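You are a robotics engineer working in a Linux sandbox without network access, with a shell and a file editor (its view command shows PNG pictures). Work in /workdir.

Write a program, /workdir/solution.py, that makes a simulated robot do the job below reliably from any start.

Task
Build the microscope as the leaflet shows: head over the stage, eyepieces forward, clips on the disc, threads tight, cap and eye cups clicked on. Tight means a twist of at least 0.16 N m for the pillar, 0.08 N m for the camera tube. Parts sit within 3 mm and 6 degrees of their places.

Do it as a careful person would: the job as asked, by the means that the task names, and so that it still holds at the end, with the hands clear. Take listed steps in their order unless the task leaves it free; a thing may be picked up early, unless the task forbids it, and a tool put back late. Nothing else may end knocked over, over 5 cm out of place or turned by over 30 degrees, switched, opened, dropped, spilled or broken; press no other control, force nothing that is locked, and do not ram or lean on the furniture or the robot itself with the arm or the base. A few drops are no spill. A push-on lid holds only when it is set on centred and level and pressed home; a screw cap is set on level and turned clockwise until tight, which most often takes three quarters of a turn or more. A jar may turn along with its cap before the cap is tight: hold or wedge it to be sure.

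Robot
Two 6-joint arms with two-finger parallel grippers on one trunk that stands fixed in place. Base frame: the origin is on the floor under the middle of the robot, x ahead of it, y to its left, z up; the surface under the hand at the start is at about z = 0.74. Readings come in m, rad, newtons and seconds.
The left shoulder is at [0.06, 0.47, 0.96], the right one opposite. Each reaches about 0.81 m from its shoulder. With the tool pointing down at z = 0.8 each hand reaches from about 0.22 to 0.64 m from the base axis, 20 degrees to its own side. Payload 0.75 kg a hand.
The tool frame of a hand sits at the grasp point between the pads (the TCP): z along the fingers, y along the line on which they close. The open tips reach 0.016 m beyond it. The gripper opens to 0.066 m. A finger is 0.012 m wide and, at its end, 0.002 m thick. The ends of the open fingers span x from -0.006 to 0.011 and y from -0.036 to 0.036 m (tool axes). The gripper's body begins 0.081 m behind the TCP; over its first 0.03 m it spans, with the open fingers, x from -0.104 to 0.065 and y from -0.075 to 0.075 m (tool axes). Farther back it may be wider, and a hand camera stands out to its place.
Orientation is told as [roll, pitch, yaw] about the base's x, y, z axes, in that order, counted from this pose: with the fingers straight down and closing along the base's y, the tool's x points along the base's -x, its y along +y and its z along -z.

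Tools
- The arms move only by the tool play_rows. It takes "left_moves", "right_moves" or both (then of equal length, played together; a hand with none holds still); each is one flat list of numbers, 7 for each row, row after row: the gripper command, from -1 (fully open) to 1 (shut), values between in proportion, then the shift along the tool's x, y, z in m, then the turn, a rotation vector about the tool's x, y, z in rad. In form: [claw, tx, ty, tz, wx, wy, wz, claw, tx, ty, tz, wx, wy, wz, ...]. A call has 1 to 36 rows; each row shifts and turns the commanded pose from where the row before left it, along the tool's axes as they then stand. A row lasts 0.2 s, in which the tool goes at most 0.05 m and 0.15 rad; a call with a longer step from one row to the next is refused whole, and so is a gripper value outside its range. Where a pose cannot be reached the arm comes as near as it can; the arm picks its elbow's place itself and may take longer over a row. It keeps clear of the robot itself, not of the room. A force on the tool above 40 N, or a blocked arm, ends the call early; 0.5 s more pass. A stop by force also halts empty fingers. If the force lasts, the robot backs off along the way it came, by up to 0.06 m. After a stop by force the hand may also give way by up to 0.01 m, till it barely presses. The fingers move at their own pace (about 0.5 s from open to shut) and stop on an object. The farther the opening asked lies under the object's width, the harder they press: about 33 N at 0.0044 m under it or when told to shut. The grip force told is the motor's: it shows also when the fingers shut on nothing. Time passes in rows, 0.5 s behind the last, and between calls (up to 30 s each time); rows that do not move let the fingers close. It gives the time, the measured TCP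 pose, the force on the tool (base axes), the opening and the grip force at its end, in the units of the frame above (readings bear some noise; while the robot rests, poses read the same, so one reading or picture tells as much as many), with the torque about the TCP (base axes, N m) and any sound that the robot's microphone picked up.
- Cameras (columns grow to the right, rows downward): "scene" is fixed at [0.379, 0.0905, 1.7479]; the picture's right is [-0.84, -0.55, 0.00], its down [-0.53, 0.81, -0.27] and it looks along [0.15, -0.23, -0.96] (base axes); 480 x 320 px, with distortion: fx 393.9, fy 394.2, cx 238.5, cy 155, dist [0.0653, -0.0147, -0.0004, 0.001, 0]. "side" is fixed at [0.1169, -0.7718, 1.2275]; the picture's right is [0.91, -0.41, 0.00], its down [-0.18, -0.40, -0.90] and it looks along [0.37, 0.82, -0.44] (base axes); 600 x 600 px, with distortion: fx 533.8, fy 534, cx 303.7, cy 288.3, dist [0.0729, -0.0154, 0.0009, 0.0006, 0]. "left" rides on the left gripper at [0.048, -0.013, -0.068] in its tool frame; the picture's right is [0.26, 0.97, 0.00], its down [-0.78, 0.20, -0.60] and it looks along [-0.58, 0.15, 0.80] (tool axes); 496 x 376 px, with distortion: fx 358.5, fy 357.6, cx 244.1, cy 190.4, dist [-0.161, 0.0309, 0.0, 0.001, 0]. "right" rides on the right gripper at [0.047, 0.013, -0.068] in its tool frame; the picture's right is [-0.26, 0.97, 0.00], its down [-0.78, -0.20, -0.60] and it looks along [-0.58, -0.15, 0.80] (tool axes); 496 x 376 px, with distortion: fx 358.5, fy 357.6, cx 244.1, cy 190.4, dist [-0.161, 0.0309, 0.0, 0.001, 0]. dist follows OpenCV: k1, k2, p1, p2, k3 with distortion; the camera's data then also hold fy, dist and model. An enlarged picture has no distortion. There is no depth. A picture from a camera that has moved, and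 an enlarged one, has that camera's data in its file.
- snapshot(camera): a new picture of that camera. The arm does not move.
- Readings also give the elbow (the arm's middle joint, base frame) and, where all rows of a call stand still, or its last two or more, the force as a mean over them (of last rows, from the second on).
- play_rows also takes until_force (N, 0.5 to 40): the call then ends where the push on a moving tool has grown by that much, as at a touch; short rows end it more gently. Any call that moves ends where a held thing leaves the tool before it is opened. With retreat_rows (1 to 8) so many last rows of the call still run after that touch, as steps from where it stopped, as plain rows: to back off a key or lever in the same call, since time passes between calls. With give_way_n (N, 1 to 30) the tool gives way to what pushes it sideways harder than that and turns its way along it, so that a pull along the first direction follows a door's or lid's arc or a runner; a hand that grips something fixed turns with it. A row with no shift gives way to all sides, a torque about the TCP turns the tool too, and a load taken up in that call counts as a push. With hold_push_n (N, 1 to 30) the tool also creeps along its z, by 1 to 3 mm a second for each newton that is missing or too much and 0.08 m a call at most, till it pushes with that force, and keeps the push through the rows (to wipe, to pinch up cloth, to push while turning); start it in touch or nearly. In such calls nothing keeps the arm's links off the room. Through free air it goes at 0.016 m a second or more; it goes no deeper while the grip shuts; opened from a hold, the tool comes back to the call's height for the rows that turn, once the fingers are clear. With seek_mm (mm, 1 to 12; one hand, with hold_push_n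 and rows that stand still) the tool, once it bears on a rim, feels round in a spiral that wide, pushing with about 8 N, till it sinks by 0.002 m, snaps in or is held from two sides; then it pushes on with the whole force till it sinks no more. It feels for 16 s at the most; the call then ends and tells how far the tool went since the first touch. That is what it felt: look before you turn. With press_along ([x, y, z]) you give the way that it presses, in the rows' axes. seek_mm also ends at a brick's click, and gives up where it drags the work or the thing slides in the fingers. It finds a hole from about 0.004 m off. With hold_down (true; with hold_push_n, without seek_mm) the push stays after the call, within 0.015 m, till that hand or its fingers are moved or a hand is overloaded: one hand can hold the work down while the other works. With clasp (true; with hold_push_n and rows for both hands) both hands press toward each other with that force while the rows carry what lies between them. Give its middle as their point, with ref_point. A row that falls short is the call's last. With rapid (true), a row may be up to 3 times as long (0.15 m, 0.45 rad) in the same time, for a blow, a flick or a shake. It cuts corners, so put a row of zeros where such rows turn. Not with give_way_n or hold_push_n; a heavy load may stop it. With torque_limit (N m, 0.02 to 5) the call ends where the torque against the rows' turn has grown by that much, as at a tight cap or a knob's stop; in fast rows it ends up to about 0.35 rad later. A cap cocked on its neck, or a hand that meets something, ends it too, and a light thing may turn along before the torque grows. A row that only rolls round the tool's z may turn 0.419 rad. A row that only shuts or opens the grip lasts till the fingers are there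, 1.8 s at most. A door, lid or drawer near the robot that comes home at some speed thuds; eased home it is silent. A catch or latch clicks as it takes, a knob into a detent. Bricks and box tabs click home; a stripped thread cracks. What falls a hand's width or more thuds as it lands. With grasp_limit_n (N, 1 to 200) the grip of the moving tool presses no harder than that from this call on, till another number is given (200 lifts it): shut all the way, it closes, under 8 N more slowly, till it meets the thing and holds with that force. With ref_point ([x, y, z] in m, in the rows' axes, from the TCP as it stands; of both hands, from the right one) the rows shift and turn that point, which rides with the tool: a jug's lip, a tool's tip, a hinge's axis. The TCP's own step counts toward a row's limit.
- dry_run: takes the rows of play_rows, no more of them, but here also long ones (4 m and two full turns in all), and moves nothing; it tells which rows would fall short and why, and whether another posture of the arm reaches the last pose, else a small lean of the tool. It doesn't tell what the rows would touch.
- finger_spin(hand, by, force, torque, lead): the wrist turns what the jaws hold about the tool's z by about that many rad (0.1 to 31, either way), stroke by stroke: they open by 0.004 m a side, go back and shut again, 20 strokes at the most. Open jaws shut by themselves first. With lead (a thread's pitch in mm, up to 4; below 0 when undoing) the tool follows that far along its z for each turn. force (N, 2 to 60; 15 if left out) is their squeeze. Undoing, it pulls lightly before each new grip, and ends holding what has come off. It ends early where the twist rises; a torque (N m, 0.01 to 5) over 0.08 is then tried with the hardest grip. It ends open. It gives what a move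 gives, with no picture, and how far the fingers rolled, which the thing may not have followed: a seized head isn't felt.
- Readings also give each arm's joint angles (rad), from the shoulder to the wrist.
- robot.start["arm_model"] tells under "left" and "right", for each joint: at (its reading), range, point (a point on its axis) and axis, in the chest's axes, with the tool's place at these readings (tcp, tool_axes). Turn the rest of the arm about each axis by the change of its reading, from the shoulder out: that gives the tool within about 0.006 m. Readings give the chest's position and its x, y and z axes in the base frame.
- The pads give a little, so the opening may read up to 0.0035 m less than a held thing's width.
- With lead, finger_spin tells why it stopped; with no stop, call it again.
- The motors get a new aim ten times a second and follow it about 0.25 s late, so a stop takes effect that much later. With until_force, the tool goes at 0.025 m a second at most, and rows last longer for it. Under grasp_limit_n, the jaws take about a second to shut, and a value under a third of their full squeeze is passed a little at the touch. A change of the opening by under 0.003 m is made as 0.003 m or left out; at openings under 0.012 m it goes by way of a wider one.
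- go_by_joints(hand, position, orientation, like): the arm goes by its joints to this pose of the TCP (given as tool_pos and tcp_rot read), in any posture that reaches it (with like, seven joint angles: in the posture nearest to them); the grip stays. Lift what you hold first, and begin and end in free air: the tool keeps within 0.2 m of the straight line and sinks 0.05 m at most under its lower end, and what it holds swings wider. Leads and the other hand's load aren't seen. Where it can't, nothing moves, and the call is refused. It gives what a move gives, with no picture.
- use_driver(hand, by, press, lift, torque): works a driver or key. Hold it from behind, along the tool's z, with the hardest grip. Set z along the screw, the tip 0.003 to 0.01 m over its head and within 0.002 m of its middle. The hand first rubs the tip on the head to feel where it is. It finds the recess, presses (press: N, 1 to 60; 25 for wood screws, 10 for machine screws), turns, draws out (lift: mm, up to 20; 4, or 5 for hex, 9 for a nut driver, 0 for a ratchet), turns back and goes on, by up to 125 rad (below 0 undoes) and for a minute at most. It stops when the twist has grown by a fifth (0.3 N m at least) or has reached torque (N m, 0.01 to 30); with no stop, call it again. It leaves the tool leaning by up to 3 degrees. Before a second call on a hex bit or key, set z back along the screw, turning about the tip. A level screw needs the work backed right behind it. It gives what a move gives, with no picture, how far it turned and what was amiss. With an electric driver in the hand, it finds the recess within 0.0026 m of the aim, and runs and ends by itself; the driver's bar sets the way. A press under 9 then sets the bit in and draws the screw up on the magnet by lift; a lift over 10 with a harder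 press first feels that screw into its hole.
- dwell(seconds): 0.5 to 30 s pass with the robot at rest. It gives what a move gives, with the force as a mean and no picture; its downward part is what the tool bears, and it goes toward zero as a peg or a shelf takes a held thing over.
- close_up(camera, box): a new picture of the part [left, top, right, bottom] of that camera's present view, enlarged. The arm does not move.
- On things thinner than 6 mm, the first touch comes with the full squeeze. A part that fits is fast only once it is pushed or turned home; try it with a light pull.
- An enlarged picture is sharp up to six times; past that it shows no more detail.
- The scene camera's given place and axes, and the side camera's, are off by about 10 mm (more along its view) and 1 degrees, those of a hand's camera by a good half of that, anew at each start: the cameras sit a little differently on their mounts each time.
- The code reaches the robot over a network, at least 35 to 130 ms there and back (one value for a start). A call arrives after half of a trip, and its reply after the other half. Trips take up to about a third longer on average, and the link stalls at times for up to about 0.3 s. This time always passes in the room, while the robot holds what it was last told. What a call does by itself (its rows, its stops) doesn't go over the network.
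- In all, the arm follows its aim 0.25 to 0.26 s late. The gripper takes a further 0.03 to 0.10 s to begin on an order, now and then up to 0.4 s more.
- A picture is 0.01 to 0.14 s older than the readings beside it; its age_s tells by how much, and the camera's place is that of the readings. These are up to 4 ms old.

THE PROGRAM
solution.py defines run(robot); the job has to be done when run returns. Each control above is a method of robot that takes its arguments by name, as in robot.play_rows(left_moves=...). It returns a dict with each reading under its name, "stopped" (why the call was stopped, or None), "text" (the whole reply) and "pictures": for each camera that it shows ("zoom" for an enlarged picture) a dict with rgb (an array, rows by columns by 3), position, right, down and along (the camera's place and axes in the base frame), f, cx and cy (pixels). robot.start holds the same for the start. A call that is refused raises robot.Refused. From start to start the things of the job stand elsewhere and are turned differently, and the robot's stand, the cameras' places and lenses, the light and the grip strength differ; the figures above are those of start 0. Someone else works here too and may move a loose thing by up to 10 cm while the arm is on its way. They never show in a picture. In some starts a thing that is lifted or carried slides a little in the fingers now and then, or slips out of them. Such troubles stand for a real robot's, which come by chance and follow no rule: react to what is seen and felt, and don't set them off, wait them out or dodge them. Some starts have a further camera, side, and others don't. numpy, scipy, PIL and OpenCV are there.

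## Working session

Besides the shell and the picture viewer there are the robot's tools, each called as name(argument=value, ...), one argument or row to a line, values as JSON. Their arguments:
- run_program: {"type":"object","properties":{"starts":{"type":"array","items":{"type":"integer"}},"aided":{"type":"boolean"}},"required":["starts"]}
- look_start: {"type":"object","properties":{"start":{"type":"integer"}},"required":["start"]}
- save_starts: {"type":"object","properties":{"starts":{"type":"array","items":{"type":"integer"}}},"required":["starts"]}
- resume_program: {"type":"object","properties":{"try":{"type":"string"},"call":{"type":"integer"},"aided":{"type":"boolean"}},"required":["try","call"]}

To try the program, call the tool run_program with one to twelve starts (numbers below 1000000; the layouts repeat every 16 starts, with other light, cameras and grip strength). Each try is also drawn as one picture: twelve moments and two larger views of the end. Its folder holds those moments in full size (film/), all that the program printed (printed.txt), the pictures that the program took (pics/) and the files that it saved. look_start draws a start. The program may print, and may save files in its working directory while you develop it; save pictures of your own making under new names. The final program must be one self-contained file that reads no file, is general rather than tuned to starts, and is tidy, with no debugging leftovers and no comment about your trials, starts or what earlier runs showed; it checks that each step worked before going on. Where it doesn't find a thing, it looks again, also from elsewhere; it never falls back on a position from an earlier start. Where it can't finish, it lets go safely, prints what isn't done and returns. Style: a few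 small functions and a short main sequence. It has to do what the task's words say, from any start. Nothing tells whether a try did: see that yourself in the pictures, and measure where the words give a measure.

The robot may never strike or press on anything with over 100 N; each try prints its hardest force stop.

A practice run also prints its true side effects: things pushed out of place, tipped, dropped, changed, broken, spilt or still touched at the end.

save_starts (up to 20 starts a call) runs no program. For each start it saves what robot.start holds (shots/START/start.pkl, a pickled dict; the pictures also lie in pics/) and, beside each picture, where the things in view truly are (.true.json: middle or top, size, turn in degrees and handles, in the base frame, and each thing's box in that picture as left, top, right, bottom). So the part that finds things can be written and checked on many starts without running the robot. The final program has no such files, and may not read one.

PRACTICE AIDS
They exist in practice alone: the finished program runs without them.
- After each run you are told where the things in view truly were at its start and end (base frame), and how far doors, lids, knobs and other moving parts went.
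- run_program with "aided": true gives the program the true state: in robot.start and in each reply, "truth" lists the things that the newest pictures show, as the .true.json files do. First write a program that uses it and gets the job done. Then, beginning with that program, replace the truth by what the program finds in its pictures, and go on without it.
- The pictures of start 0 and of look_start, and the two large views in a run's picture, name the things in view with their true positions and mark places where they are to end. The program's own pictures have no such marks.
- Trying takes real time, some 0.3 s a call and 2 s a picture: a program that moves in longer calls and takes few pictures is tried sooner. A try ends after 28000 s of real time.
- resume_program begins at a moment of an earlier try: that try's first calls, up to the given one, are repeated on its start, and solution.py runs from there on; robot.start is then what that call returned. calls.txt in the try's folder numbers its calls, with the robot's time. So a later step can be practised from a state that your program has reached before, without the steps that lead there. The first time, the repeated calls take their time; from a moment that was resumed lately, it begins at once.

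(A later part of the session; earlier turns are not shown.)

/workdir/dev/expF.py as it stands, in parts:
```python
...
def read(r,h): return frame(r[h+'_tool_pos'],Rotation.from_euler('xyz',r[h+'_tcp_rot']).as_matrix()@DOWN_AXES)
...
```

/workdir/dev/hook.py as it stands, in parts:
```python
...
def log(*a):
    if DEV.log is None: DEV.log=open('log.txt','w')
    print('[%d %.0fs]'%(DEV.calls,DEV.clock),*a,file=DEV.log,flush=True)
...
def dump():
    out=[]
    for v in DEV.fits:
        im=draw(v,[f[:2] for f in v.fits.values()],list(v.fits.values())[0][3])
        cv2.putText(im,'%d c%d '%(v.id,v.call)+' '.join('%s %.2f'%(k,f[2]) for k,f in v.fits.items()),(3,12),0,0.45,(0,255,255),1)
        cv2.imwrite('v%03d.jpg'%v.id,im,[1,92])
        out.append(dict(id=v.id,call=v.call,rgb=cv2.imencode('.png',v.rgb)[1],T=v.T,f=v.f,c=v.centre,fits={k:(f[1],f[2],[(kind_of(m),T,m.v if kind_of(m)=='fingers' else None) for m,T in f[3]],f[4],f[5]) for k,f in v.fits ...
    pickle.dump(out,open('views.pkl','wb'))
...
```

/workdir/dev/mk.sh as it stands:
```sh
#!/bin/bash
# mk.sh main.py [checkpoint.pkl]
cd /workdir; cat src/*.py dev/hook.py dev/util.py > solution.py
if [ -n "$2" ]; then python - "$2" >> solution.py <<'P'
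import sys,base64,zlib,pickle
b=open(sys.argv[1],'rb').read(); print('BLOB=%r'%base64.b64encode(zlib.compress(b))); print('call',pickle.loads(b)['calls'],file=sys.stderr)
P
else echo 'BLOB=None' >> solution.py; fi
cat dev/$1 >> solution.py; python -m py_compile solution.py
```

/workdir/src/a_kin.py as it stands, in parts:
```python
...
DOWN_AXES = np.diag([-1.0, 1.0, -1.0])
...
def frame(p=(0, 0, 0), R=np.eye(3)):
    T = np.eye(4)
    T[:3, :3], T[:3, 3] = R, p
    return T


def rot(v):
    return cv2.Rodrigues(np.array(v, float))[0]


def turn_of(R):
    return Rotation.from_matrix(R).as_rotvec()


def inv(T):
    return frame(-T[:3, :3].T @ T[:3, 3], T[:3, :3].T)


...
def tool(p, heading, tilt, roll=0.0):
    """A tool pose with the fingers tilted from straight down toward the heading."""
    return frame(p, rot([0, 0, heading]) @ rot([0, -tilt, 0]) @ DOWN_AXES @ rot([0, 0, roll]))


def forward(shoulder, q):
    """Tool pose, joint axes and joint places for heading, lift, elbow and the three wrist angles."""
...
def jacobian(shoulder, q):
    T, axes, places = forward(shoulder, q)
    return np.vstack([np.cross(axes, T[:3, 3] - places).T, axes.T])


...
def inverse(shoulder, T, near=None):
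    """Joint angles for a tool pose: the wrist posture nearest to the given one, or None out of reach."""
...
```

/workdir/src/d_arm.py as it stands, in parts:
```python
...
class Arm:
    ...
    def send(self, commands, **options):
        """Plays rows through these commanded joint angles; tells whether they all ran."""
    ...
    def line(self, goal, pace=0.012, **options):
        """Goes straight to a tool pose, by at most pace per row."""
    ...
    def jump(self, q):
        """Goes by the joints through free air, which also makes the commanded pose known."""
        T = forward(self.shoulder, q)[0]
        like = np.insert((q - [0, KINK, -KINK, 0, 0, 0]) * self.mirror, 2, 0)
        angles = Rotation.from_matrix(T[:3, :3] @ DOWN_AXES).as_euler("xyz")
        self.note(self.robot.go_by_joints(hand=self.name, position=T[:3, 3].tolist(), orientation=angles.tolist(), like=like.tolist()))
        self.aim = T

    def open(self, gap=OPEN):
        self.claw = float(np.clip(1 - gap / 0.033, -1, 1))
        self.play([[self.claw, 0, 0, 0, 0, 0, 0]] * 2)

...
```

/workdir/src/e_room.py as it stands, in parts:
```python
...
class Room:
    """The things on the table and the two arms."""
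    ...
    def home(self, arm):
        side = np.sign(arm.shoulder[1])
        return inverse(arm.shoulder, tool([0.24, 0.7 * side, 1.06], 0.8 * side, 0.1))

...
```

View /workdir/pics/a.png

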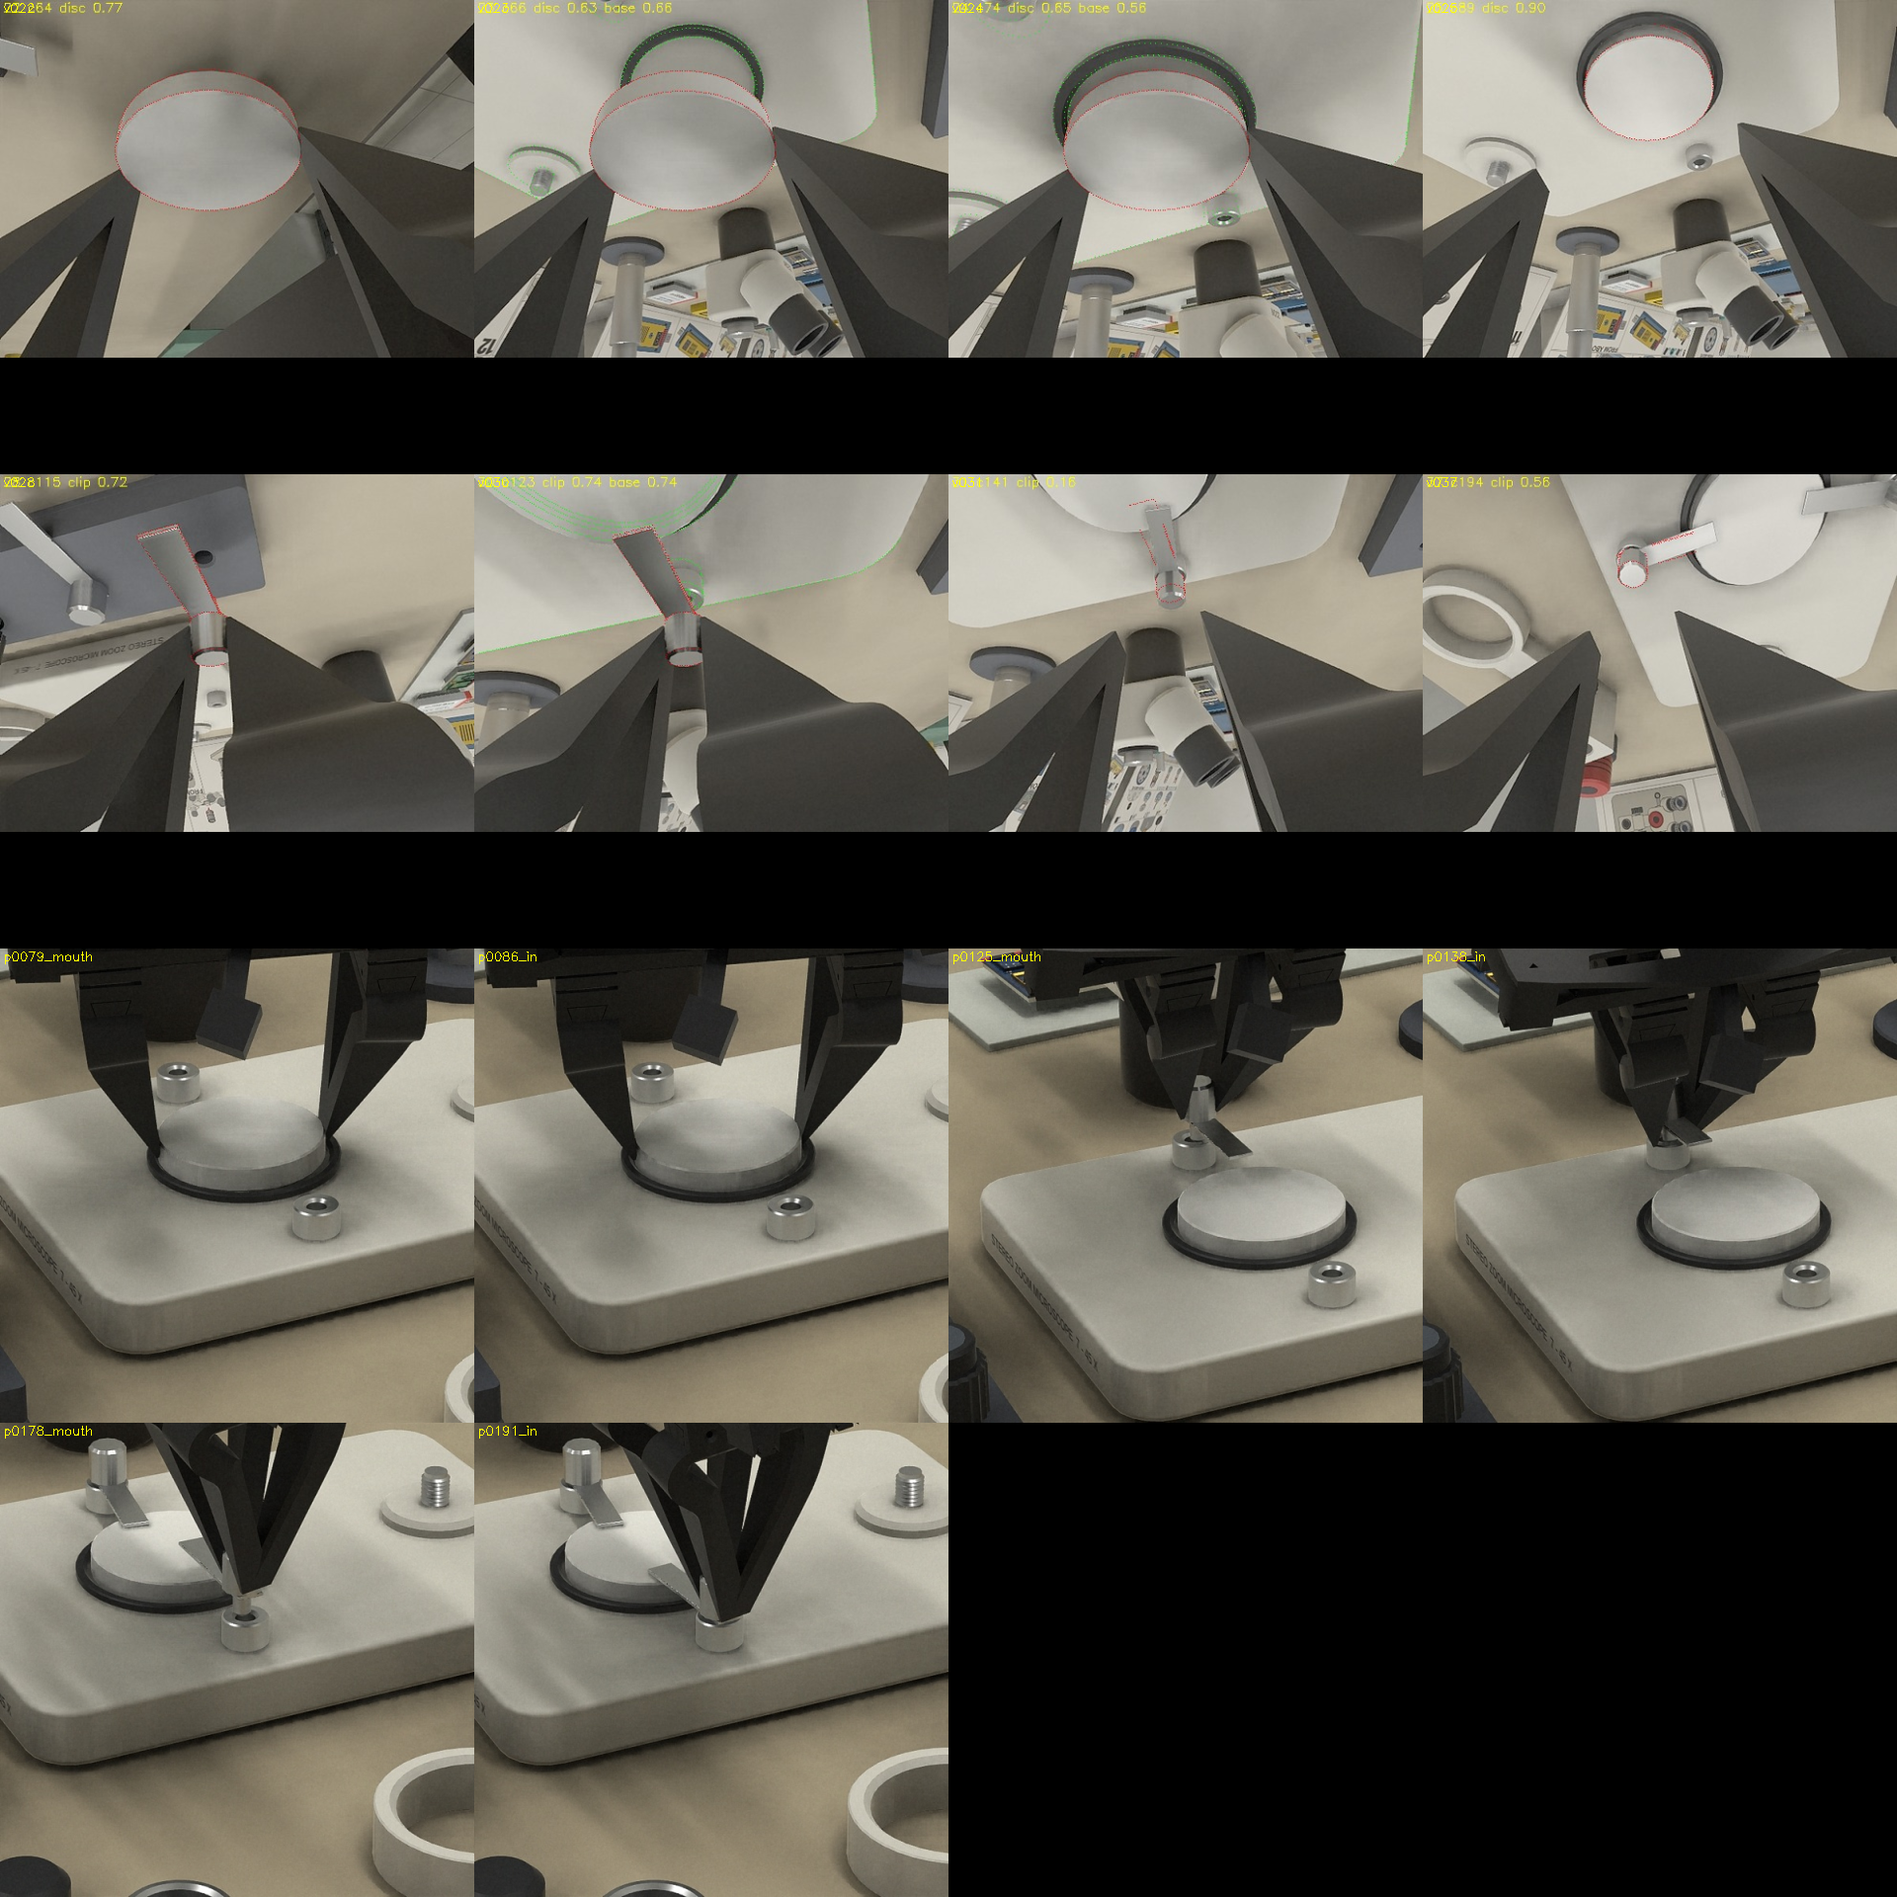

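```bash
cd /workdir; cat > dev/m2.py <<'E'
def main(robot):
    room=Room(robot); a=room.arms[0]; room.arms[1].jump(room.home(room.arms[1]))
    q0=inverse(a.shoulder,tool([.48,-.05,.83],.6,.5)); a.jump(q0-[0,.1,0,0,0,0]); a.send([q0]); out=[]
    q=q0.copy()
    for j,st in((5,.1),(4,.1),(3,.1),(0,.05),(2,.08),(1,.15)):
        for s in [1]*12+[-1]*24+[1]*12:
            q[j]+=s*np.radians(st); a.send([q]); out.append([q-q0,a.q-q0])
    pickle.dump(np.degrees(out),open('log.pkl','wb'))
E
dev/mk.sh m2.py; cat > dev/plot.py <<'E'
import pickle,sys,cv2,numpy as np
X=pickle.load(open(sys.argv[1],'rb')); n=len(X); H=150; im=np.full((H*6,1500,3),255,np.uint8); sc=float(sys.argv[2])
for j in range(6):
    for v in np.arange(-sc,sc,.5): cv2.line(im,(0,int(j*H+H/2-v/sc*H/2)),(1500,int(j*H+H/2-v/sc*H/2)),(225,225,225))
    for k,c in((0,(0,0,0)),(1,(0,0,255))):
        cv2.polylines(im,[np.c_[np.arange(n)*1490/n+5,j*H+H/2-(X[:,k,j]-k*X[0,1,j])/sc*H/2].astype(np.int32)],False,c,1,cv2.LINE_AA)
    cv2.putText(im,'j%d %.2f'%(j,X[0,1,j]),(3,j*H+15),0,.5,(0,0,0))
cv2.imwrite('/workdir/pics/a.png',im)
E
```

```text
(no output)
```

run_program(
  starts=[4],
  aided=true,
)

```text
start 4: the program ran to its end; ended at 231 s after 291 calls; force stops 0; side effects: none; picture: runs/014_start4/film.png
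truly, at the start (base frame, m): microscope base middle [0.507, -0.052, 0.759], turned -94.0 degrees; stage disc middle [0.266, 0.066, 0.744], turned -88.0 degrees; stage clip middle [0.339, 0.054, 0.759], turned 174.0 degrees; stage clip middle [0.335, 0.008, 0.759], turned 174.0 degrees; stop collar middle [0.266, -0.06, 0.747], turned -91.0 degrees; focus arm middle [0.532, -0.208, 0.766], turned -76.0 degrees; microscope head middle [0.523, 0.112, 0.8], turned -93.0 degrees; eyepiece middle [0.345, -0.051, 0.765], turned -96.0 degrees; eyepiece middle [0.339, -0.111, 0.765], turned -96.0 degrees; microscope camera middle [0.656, -0.223, 0.767], turned -93.0 degrees; pillar middle [0.661, 0.095, 0.837], turned -53.0 degrees; pillar cap middle [0.359, -0.184, 0.748], turned -83.0 degrees; eye cup middle [0.239, -0.165, 0.748], turned -67.0 degrees; eye cup middle [0.253, -0.246, 0.748], turned -98.0 degrees; camera tube middle [0.367, -0.259, 0.762], turned -97.0 degrees; eyepiece rest middle [0.347, -0.031, 0.748], turned -96.0 degrees
truly, at the end (base frame, m): microscope base middle [0.507, -0.052, 0.759], turned -94.0 degrees; stage disc middle [0.266, 0.066, 0.744], turned -88.0 degrees; stage clip middle [0.339, 0.054, 0.759], turned 174.0 degrees; stage clip middle [0.335, 0.008, 0.759], turned 174.0 degrees; stop collar middle [0.266, -0.06, 0.747], turned -91.0 degrees; focus arm middle [0.532, -0.208, 0.766], turned -76.0 degrees; microscope head middle [0.523, 0.112, 0.8], turned -93.0 degrees; eyepiece middle [0.345, -0.051, 0.765], turned -96.0 degrees; eyepiece middle [0.339, -0.111, 0.765], turned -96.0 degrees; microscope camera middle [0.656, -0.223, 0.767], turned -93.0 degrees; pillar middle [0.661, 0.095, 0.837], turned -53.0 degrees; pillar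 cap middle [0.359, -0.184, 0.748], turned -83.0 degrees; eye cup middle [0.239, -0.165, 0.748], turned -67.0 degrees; eye cup middle [0.253, -0.246, 0.748], turned -98.0 degrees; camera tube middle [0.367, -0.259, 0.762], turned -97.0 degrees; eyepiece rest middle [0.347, -0.031, 0.748], turned -96.0 degrees
```

```bash
cd /workdir; python dev/plot.py runs/014_start4/log.pkl 1.5
```

```text
(no output)
```

View /workdir/pics/a.png

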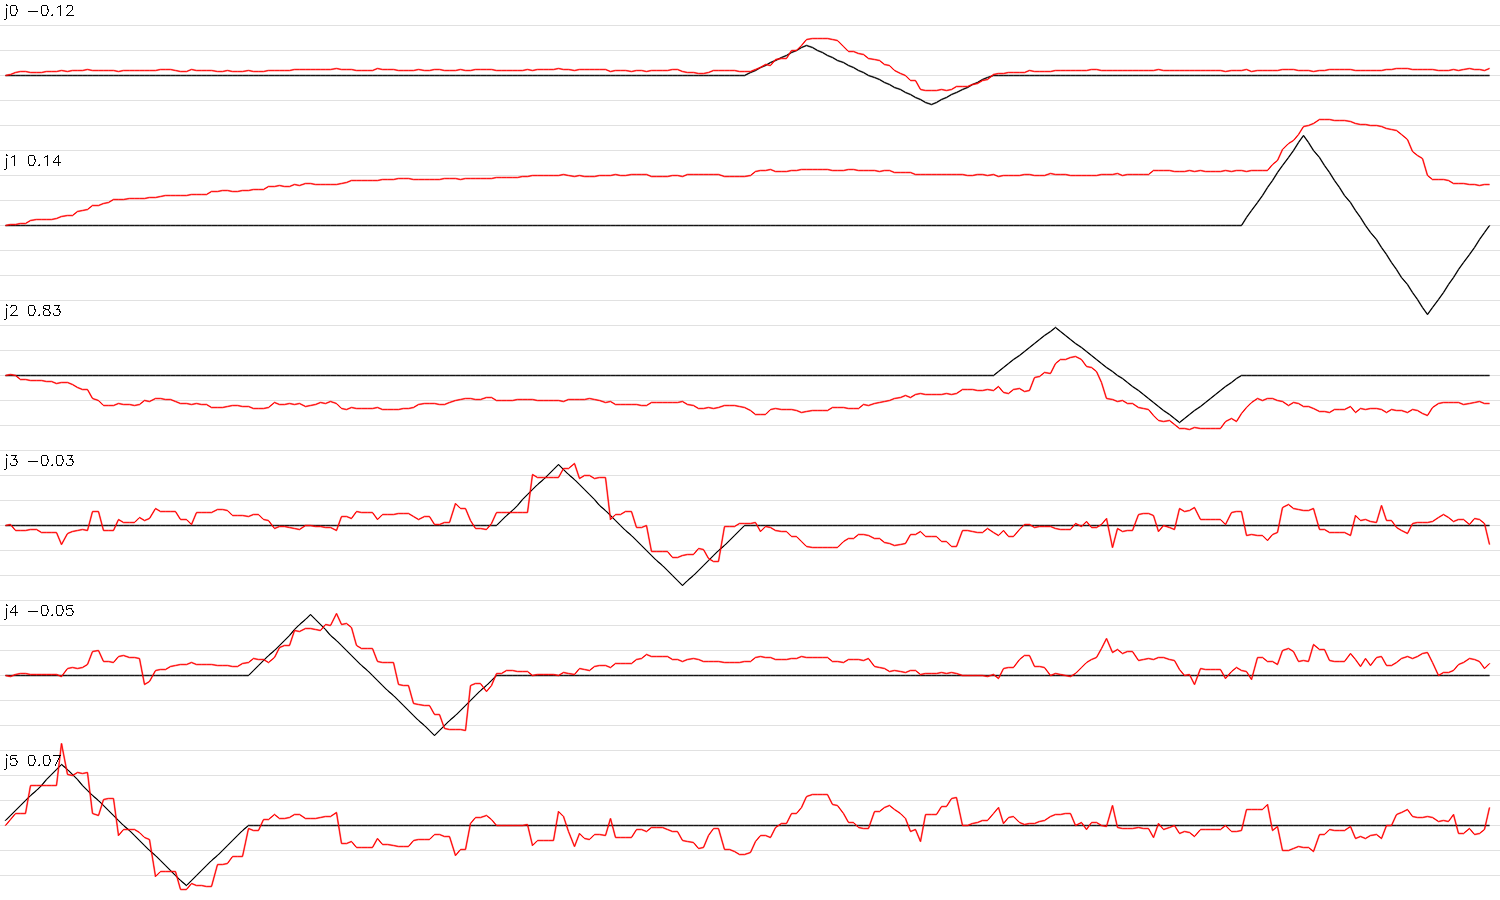

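```bash
cd /workdir; cat > dev/t.py <<'E'
import pickle
exec(open('src/a_kin.py').read())
np.set_printoptions(precision=2,suppress=True,linewidth=200)
X=np.radians(pickle.load(open('runs/014_start4/log.pkl','rb'))); S=np.array([.06,-.47,.96])
q0=inverse(S,tool([.48,-.05,.83],.6,.5))
E=X[:,1]-X[:,0]
def test(name,f):
    Y=[]
    for q in X[:,0]+q0:
        T=forward(S,q)[0]; Y.append(inverse(S,frame(T[:3,3],f(T[:3,:3])),q)-q)
    Y=np.array(Y); print(name,[np.corrcoef(np.diff(E[:,j]),np.diff(Y[:,j]))[0,1].round(2) for j in(3,4,5)],np.degrees((E-Y).std(0)))
for st in(.01,.005,.02,np.radians(.5),np.radians(1)):
    r=lambda a:np.round(a/st)*st
    test('rpy %.4f'%st,lambda R:Rotation.from_euler('xyz',r(Rotation.from_matrix(R@DOWN_AXES).as_euler('xyz'))).as_matrix()@DOWN_AXES)
    test('rv %.4f'%st,lambda R:rot(r(turn_of(R))))
    test('quat %.4f'%st,lambda R:Rotation.from_quat(r(Rotation.from_matrix(R).as_quat())).as_matrix())
    test('mat %.4f'%st,lambda R:Rotation.from_matrix(r(R)).as_matrix())
E
python dev/t.py | sed 's/np.float64//g'
```

```text
rpy 0.0100 [(0.01), (-0.04), (-0.07)] [0.1  0.51 0.23 0.42 0.29 0.5 ]
rv 0.0100 [(0.11), (-0.08), (0.02)] [0.09 0.5  0.23 0.38 0.31 0.44]
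quat 0.0100 [(-0.05), (-0.13), (0.0)] [0.17 0.52 0.33 0.88 0.5  0.99]
mat 0.0100 [(-0.08), (-0.19), (-0.05)] [0.09 0.5  0.2  0.36 0.25 0.39]
rpy 0.0050 [(-0.08), (-0.01), (0.03)] [0.08 0.51 0.18 0.29 0.22 0.31]
rv 0.0050 [(-0.11), (-0.04), (-0.06)] [0.08 0.5  0.19 0.27 0.23 0.3 ]
quat 0.0050 [(-0.09), (-0.08), (-0.12)] [0.1  0.51 0.25 0.47 0.34 0.5 ]
mat 0.0050 [(0.01), (0.05), (0.03)] [0.08 0.5  0.18 0.25 0.21 0.29]
rpy 0.0200 [(0.06), (-0.07), (0.05)] [0.13 0.5  0.31 0.58 0.46 0.66]
rv 0.0200 [(0.08), (0.11), (0.04)] [0.13 0.51 0.35 0.65 0.51 0.71]
quat 0.0200 [(0.11), (-0.07), (0.09)] [0.21 0.52 0.69 0.96 1.12 1.08]
mat 0.0200 [(-0.01), (-0.03), (-0.0)] [0.11 0.48 0.28 0.47 0.41 0.49]
rpy 0.0087 [(0.08), (0.02), (0.09)] [0.09 0.52 0.24 0.39 0.31 0.44]
rv 0.0087 [(-0.0), (0.05), (0.05)] [0.09 0.5  0.21 0.35 0.28 0.36]
quat 0.0087 [(0.03), (-0.01), (-0.07)] [0.12 0.5  0.31 0.57 0.49 0.65]
mat 0.0087 [(-0.08), (0.04), (-0.07)] [0.08 0.51 0.2  0.32 0.24 0.34]
rpy 0.0175 [(0.14), (0.09), (0.1)] [0.13 0.48 0.35 0.62 0.52 0.75]
rv 0.0175 [(-0.05), (-0.03), (-0.04)] [0.12 0.51 0.4  0.6  0.54 0.64]
quat 0.0175 [(0.04), (-0.04), (-0.1)] [0.21 0.5  0.6  1.23 0.91 1.33]
mat 0.0175 [(0.1), (-0.04), (0.07)] [0.1  0.5  0.32 0.46 0.45 0.54]
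```

```bash
cd /workdir; cat > dev/t.py <<'E'
import pickle
exec(open('src/a_kin.py').read())
np.set_printoptions(precision=1,suppress=True,linewidth=200)
X=np.radians(pickle.load(open('runs/014_start4/log.pkl','rb'))); S=np.array([.06,-.47,.96])
q0=inverse(S,tool([.48,-.05,.83],.6,.5)); Ji=np.linalg.inv(jacobian(S,q0)); R=forward(S,q0)[0][:3,:3]
for k in range(1,49):
    d=X[k,1]-X[k-1,1]; w=np.linalg.solve(Ji[3:,3:],d[3:])
    if np.linalg.norm(w)>.0018:
        U=rot(w)@R; e=lambda R:Rotation.from_matrix(R@DOWN_AXES).as_euler('xyz'); qq=lambda R:Rotation.from_matrix(R).as_quat()
        print(k,'world',w*1000,'tool',w@R*1000,'rpy',(e(U)-e(R))*1000,'quat',(qq(U)-qq(R))*1000,'|%.1f|'%(np.linalg.norm(w)*1000))
E
python dev/t.py
```

```text
1 world [ 0.9  0.4 -1.6] tool [-0.1 -0.2  1.9] rpy [ 1.1 -0.2 -2.1] quat [0.9 0.2 0.3 0. ] |1.9|
5 world [ 4.3  2.9 -8.8] tool [-0.3 -0.  10.2] rpy [  5.9   0.  -11.6] quat [ 4.7  1.4  1.3 -0.4] |10.2|
11 world [ 3.4  1.  -9.7] tool [ 1.7 -1.1 10.1] rpy [  3.9  -1.1 -11.6] quat [4.9 1.4 0.6 0.4] |10.3|
12 world [-3.4  0.3  6.7] tool [-0.9  2.2 -7.1] rpy [-3.   2.2  8.1] quat [-3.5 -0.8 -0.7 -0.9] |7.5|
17 world [-3.9  1.4  8. ] tool [-1.7  3.4 -8.1] rpy [-2.7  3.4  9.2] quat [-4.1 -0.8 -0.6 -1.5] |9.0|
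19 world [-0.  -3.5 -0.4] tool [ 1.9 -2.9 -0.7] rpy [-2.3 -2.9  0.8] quat [ 0.  -0.4 -0.6  1.6] |3.5|
22 world [-3.7 -0.6  8.5] tool [-1.1  1.6 -9.1] rpy [-3.8  1.6 10.3] quat [-4.4 -1.2 -0.8 -0.6] |9.3|
27 world [ 3.  -4.2  3.5] tool [-1.8 -5.2 -3. ] rpy [ 0.1 -5.2  3.5] quat [-1.4 -1.1  1.2  2.3] |6.3|
29 world [-4.9 -0.2  8.6] tool [-0.5  2.6 -9.5] rpy [-4.7  2.6 10.8] quat [-4.6 -1.1 -1.3 -0.9] |9.9|
34 world [-4.5 -3.1  7.2] tool [ 1.4 -0.1 -8.9] rpy [-6.3 -0.  10.2] quat [-4.  -1.2 -1.7  0.5] |9.0|
37 world [ 2.8  2.2 -2.1] tool [-2.1  0.3  3.5] rpy [ 4.   0.3 -4. ] quat [ 1.4  0.5  1.3 -0.5] |4.1|
41 world [ 3.6  2.5 -7.2] tool [-0.4  0.   8.5] rpy [ 5.1  0.1 -9.7] quat [ 3.9  1.2  1.2 -0.4] |8.5|
47 world [ 3.5  2.4 -8.4] tool [ 0.3 -0.   9.4] rpy [  4.9  -0.  -10.8] quat [ 4.4  1.3  1.  -0.3] |9.4|
```

```bash
cd /workdir; cat > dev/t.py <<'E'
import pickle,itertools
exec(open('src/a_kin.py').read())
np.set_printoptions(precision=2,suppress=True,linewidth=200)
X=np.radians(pickle.load(open('runs/014_start4/log.pkl','rb'))); S=np.array([.06,-.47,.96])
q0=inverse(S,tool([.48,-.05,.83],.6,.5)); Ji=np.linalg.inv(jacobian(S,q0))
W=np.linalg.solve(Ji[3:,3:],(X[:,1]-X[:,0])[:,3:].T).T; W-=W.mean(0)
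R=np.array([forward(S,q0+d)[0][:3,:3] for d in X[:,0]])
res=[]
G=Rotation.create_group('O').as_matrix()
def add(name,C):
    for k in range(C.shape[1]):
        c=C[:,k]
        if np.ptp(c)<.015 or np.ptp(c)>1: continue
        fr=np.arange(300,2100,4.); Z=np.exp(1j*np.outer(fr,c)); Z-=Z.mean(1,keepdims=True); A=Z@W/len(c); s=(abs(A)**2).sum(1); i=s.argmax()
        res.append((np.sqrt(s[i])*1000,name,k,2*np.pi/fr[i],abs(A[i])*1000))
for g,F in enumerate(G):
    r=Rotation.from_matrix(R@F); add('rv%d'%g,r.as_rotvec()); add('q%d'%g,r.as_quat(canonical=True))
    for seq in('xyz','zyx','xzy','yxz','yzx','zxy','zyz','zxz'): add(seq+str(g),r.as_euler(seq))
add('mat',R.reshape(-1,9))
print(W.std(0)*1000); seen=set()
for r in sorted(res,key=lambda r:-r[0]):
    if round(r[0],3) in seen: continue
    seen.add(round(r[0],3)); print(r)
    if len(seen)>14: break
E
python dev/t.py 2>/dev/null| sed 's/np.float64//g'
```

```text
[2.37 2.02 2.66]
((0.7712353115499663), 'rv4', 2, (0.005511566058929462), array([0.34, 0.37, 0.58]))
((0.7382032439569438), 'zxy5', 2, (0.017649396930279736), array([0.56, 0.46, 0.14]))
((0.7285839448097116), 'mat', 7, (0.010069207223044208), array([0.56, 0.45, 0.14]))
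((0.7283502430224846), 'zyz9', 0, (0.011465666618940851), array([0.56, 0.45, 0.14]))
((0.7236025368656415), 'zyx5', 2, (0.012176715711588345), array([0.56, 0.44, 0.14]))
((0.72087896358303), 'mat', 1, (0.008181230868723419), array([0.27, 0.27, 0.61]))
((0.7201753632990617), 'zyz17', 2, (0.009879222181099979), array([0.27, 0.27, 0.61]))
((0.7187769788218425), 'zxy19', 1, (0.009879222181099979), array([0.26, 0.28, 0.61]))
((0.7177730466517319), 'mat', 4, (0.005570199740407435), array([0.26, 0.28, 0.61]))
((0.7123255811739999), 'rv1', 2, (0.010471975511965976), array([0.35, 0.1 , 0.61]))
((0.7029033394764422), 'yxz11', 2, (0.01121997376282069), array([0.37, 0.17, 0.57]))
((0.7000660357089553), 'rv5', 1, (0.012566370614359173), array([0.17, 0.18, 0.65]))
((0.6926338153287622), 'rv22', 0, (0.010134169850289655), array([0.37, 0.15, 0.56]))
((0.6909919287421639), 'rv8', 1, (0.005002536072595212), array([0.37, 0.31, 0.49]))
((0.6604152396847006), 'q17', 3, (0.011722360647723109), array([0.17, 0.27, 0.58]))
```

```bash
cd /workdir; python - <<'E'
s=open('dev/t.py').read(); s=s[:s.index('res=[]')]
s+='''
def ev(C,st):
    A=np.c_[np.sin(2*np.pi*C/st),np.cos(2*np.pi*C/st),np.ones(len(C))]; c=np.linalg.lstsq(A,W,rcond=None)[0]; n=C.shape[1]
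    return 1-((A@c-W)**2).sum()/(W**2).sum(),np.hypot(c[:n],c[n:2*n])*1000
for st in(.007,.009,.0095,.01,.0105,.011,.013): print(st,ev(R.reshape(-1,9),st)[0])
print(ev(R.reshape(-1,9),.01)[1].T)
res=[]
for g,F in enumerate(Rotation.create_group('O').as_matrix()):
    r=Rotation.from_matrix(R@F)
    for name,C in [('rv',r.as_rotvec()),('q',r.as_quat(canonical=True))]+[(s,r.as_euler(s)) for s in('xyz','zyx','xzy','yxz','yzx','zxy','zyz','zxz')]:
        for st in(.005,.01,.0087266): res.append((ev(C,st)[0],g,name,st))
print(sorted(res)[::-1][:6])
'''
open('dev/t.py','w').write(s)
E
python dev/t.py 2>/dev/null| sed 's/np.float64//g'
```

```text
0.007 0.18455144502243803
0.009 0.2018030224974242
0.0095 0.20641067498776489
0.01 0.211678036448957
0.0105 0.21806239652400483
0.011 0.225256452740751
0.013 0.2436701085745293
[[0.35 0.64 0.41 0.3  0.65 0.61 0.28 0.96 0.3 ]
 [0.57 0.34 1.3  0.48 0.41 0.35 0.24 1.1  0.79]
 [0.48 1.61 0.49 0.95 0.86 0.03 0.4  0.22 1.19]]
[((0.1612619912677523), 9, 'q', 0.005), ((0.1612619912677521), 10, 'q', 0.005), ((0.16126199126775087), 4, 'q', 0.005), ((0.1612619912677501), 7, 'q', 0.005), ((0.15399688012084034), 4, 'rv', 0.01), ((0.15152712027293136), 2, 'q', 0.005)]
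```

```bash
cd /workdir; cat > dev/m2.py <<'E'
def main(robot):
    room=Room(robot); a=room.arms[0]; room.arms[1].jump(room.home(room.arms[1]))
    q0=inverse(a.shoulder,tool([.48,-.05,.86],.6,.5)); a.jump(q0-[0,.1,0,0,0,0]); a.send([q0]); out=[]; robot.dwell(seconds=25)
    q=q0.copy()
    def two(): a.send([q,q,q])
    def there_back(): a.send([q+[0,0,0,0,0,.05],q])
    def two_calls(): a.send([q+[0,0,0,0,0,.05]]); a.send([q])
    for mode in(lambda:a.jump(q),two,there_back,two_calls,lambda:a.send([q],until_force=30),lambda:a.send([q],ref_point=[0,0,-.2]),lambda:a.send([q],rapid=True),lambda:a.send([q],torque_limit=3)):
        a.jump(q)
        for s in [1]*12+[-1]*12:
            q[5]+=s*np.radians(.1); mode(); out.append([q-q0,a.q-q0])
        log('mode done')
    pickle.dump(np.degrees(out),open('log.pkl','wb'))
E
dev/mk.sh m2.py
```

```text
(no output)
```

run_program(
  starts=[4],
  aided=true,
)

```text
start 4: the program ran to its end; ended at 222 s after 228 calls; force stops 0; side effects: none; picture: runs/015_start4/film.png
truly, at the start (base frame, m): microscope base middle [0.507, -0.052, 0.759], turned -94.0 degrees; stage disc middle [0.266, 0.066, 0.744], turned -88.0 degrees; stage clip middle [0.339, 0.054, 0.759], turned 174.0 degrees; stage clip middle [0.335, 0.008, 0.759], turned 174.0 degrees; stop collar middle [0.266, -0.06, 0.747], turned -91.0 degrees; focus arm middle [0.532, -0.208, 0.766], turned -76.0 degrees; microscope head middle [0.523, 0.112, 0.8], turned -93.0 degrees; eyepiece middle [0.345, -0.051, 0.765], turned -96.0 degrees; eyepiece middle [0.339, -0.111, 0.765], turned -96.0 degrees; microscope camera middle [0.656, -0.223, 0.767], turned -93.0 degrees; pillar middle [0.661, 0.095, 0.837], turned -53.0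 degrees; pillar cap middle [0.359, -0.184, 0.748], turned -83.0 degrees; eye cup middle [0.239, -0.165, 0.748], turned -67.0 degrees; eye cup middle [0.253, -0.246, 0.748], turned -98.0 degrees; camera tube middle [0.367, -0.259, 0.762], turned -97.0 degrees; eyepiece rest middle [0.347, -0.031, 0.748], turned -96.0 degrees
truly, at the end (base frame, m): microscope base middle [0.507, -0.052, 0.759], turned -94.0 degrees; stage disc middle [0.266, 0.066, 0.744], turned -88.0 degrees; stage clip middle [0.339, 0.054, 0.759], turned 174.0 degrees; stage clip middle [0.335, 0.008, 0.759], turned 174.0 degrees; stop collar middle [0.266, -0.06, 0.747], turned -91.0 degrees; focus arm middle [0.532, -0.208, 0.766], turned -76.0 degrees; microscope head middle [0.523, 0.112, 0.8], turned -93.0 degrees; eyepiece middle [0.345, -0.051, 0.765], turned -96.0 degrees; eyepiece middle [0.339, -0.111, 0.765], turned -96.0 degrees; microscope camera middle [0.656, -0.223, 0.767], turned -93.0 degrees; pillar middle [0.661, 0.095, 0.837], turned -53.0 degrees; pillar cap middle [0.359, -0.184, 0.748], turned -83.0 degrees; eye cup middle [0.239, -0.165, 0.748], turned -67.0 degrees; eye cup middle [0.253, -0.246, 0.748], turned -98.0 degrees; camera tube middle [0.367, -0.259, 0.762], turned -97.0 degrees; eyepiece rest middle [0.347, -0.031, 0.748], turned -96.0 degrees
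```

```bash
cd /workdir; python dev/plot.py runs/015_start4/log.pkl 1.5; cat runs/015_start4/log.txt | head -20
```

```text
[29 51s] mode done
[54 80s] mode done
[79 105s] mode done
[128 144s] mode done
[153 163s] mode done
[178 183s] mode done
[203 202s] mode done
[228 222s] mode done
```

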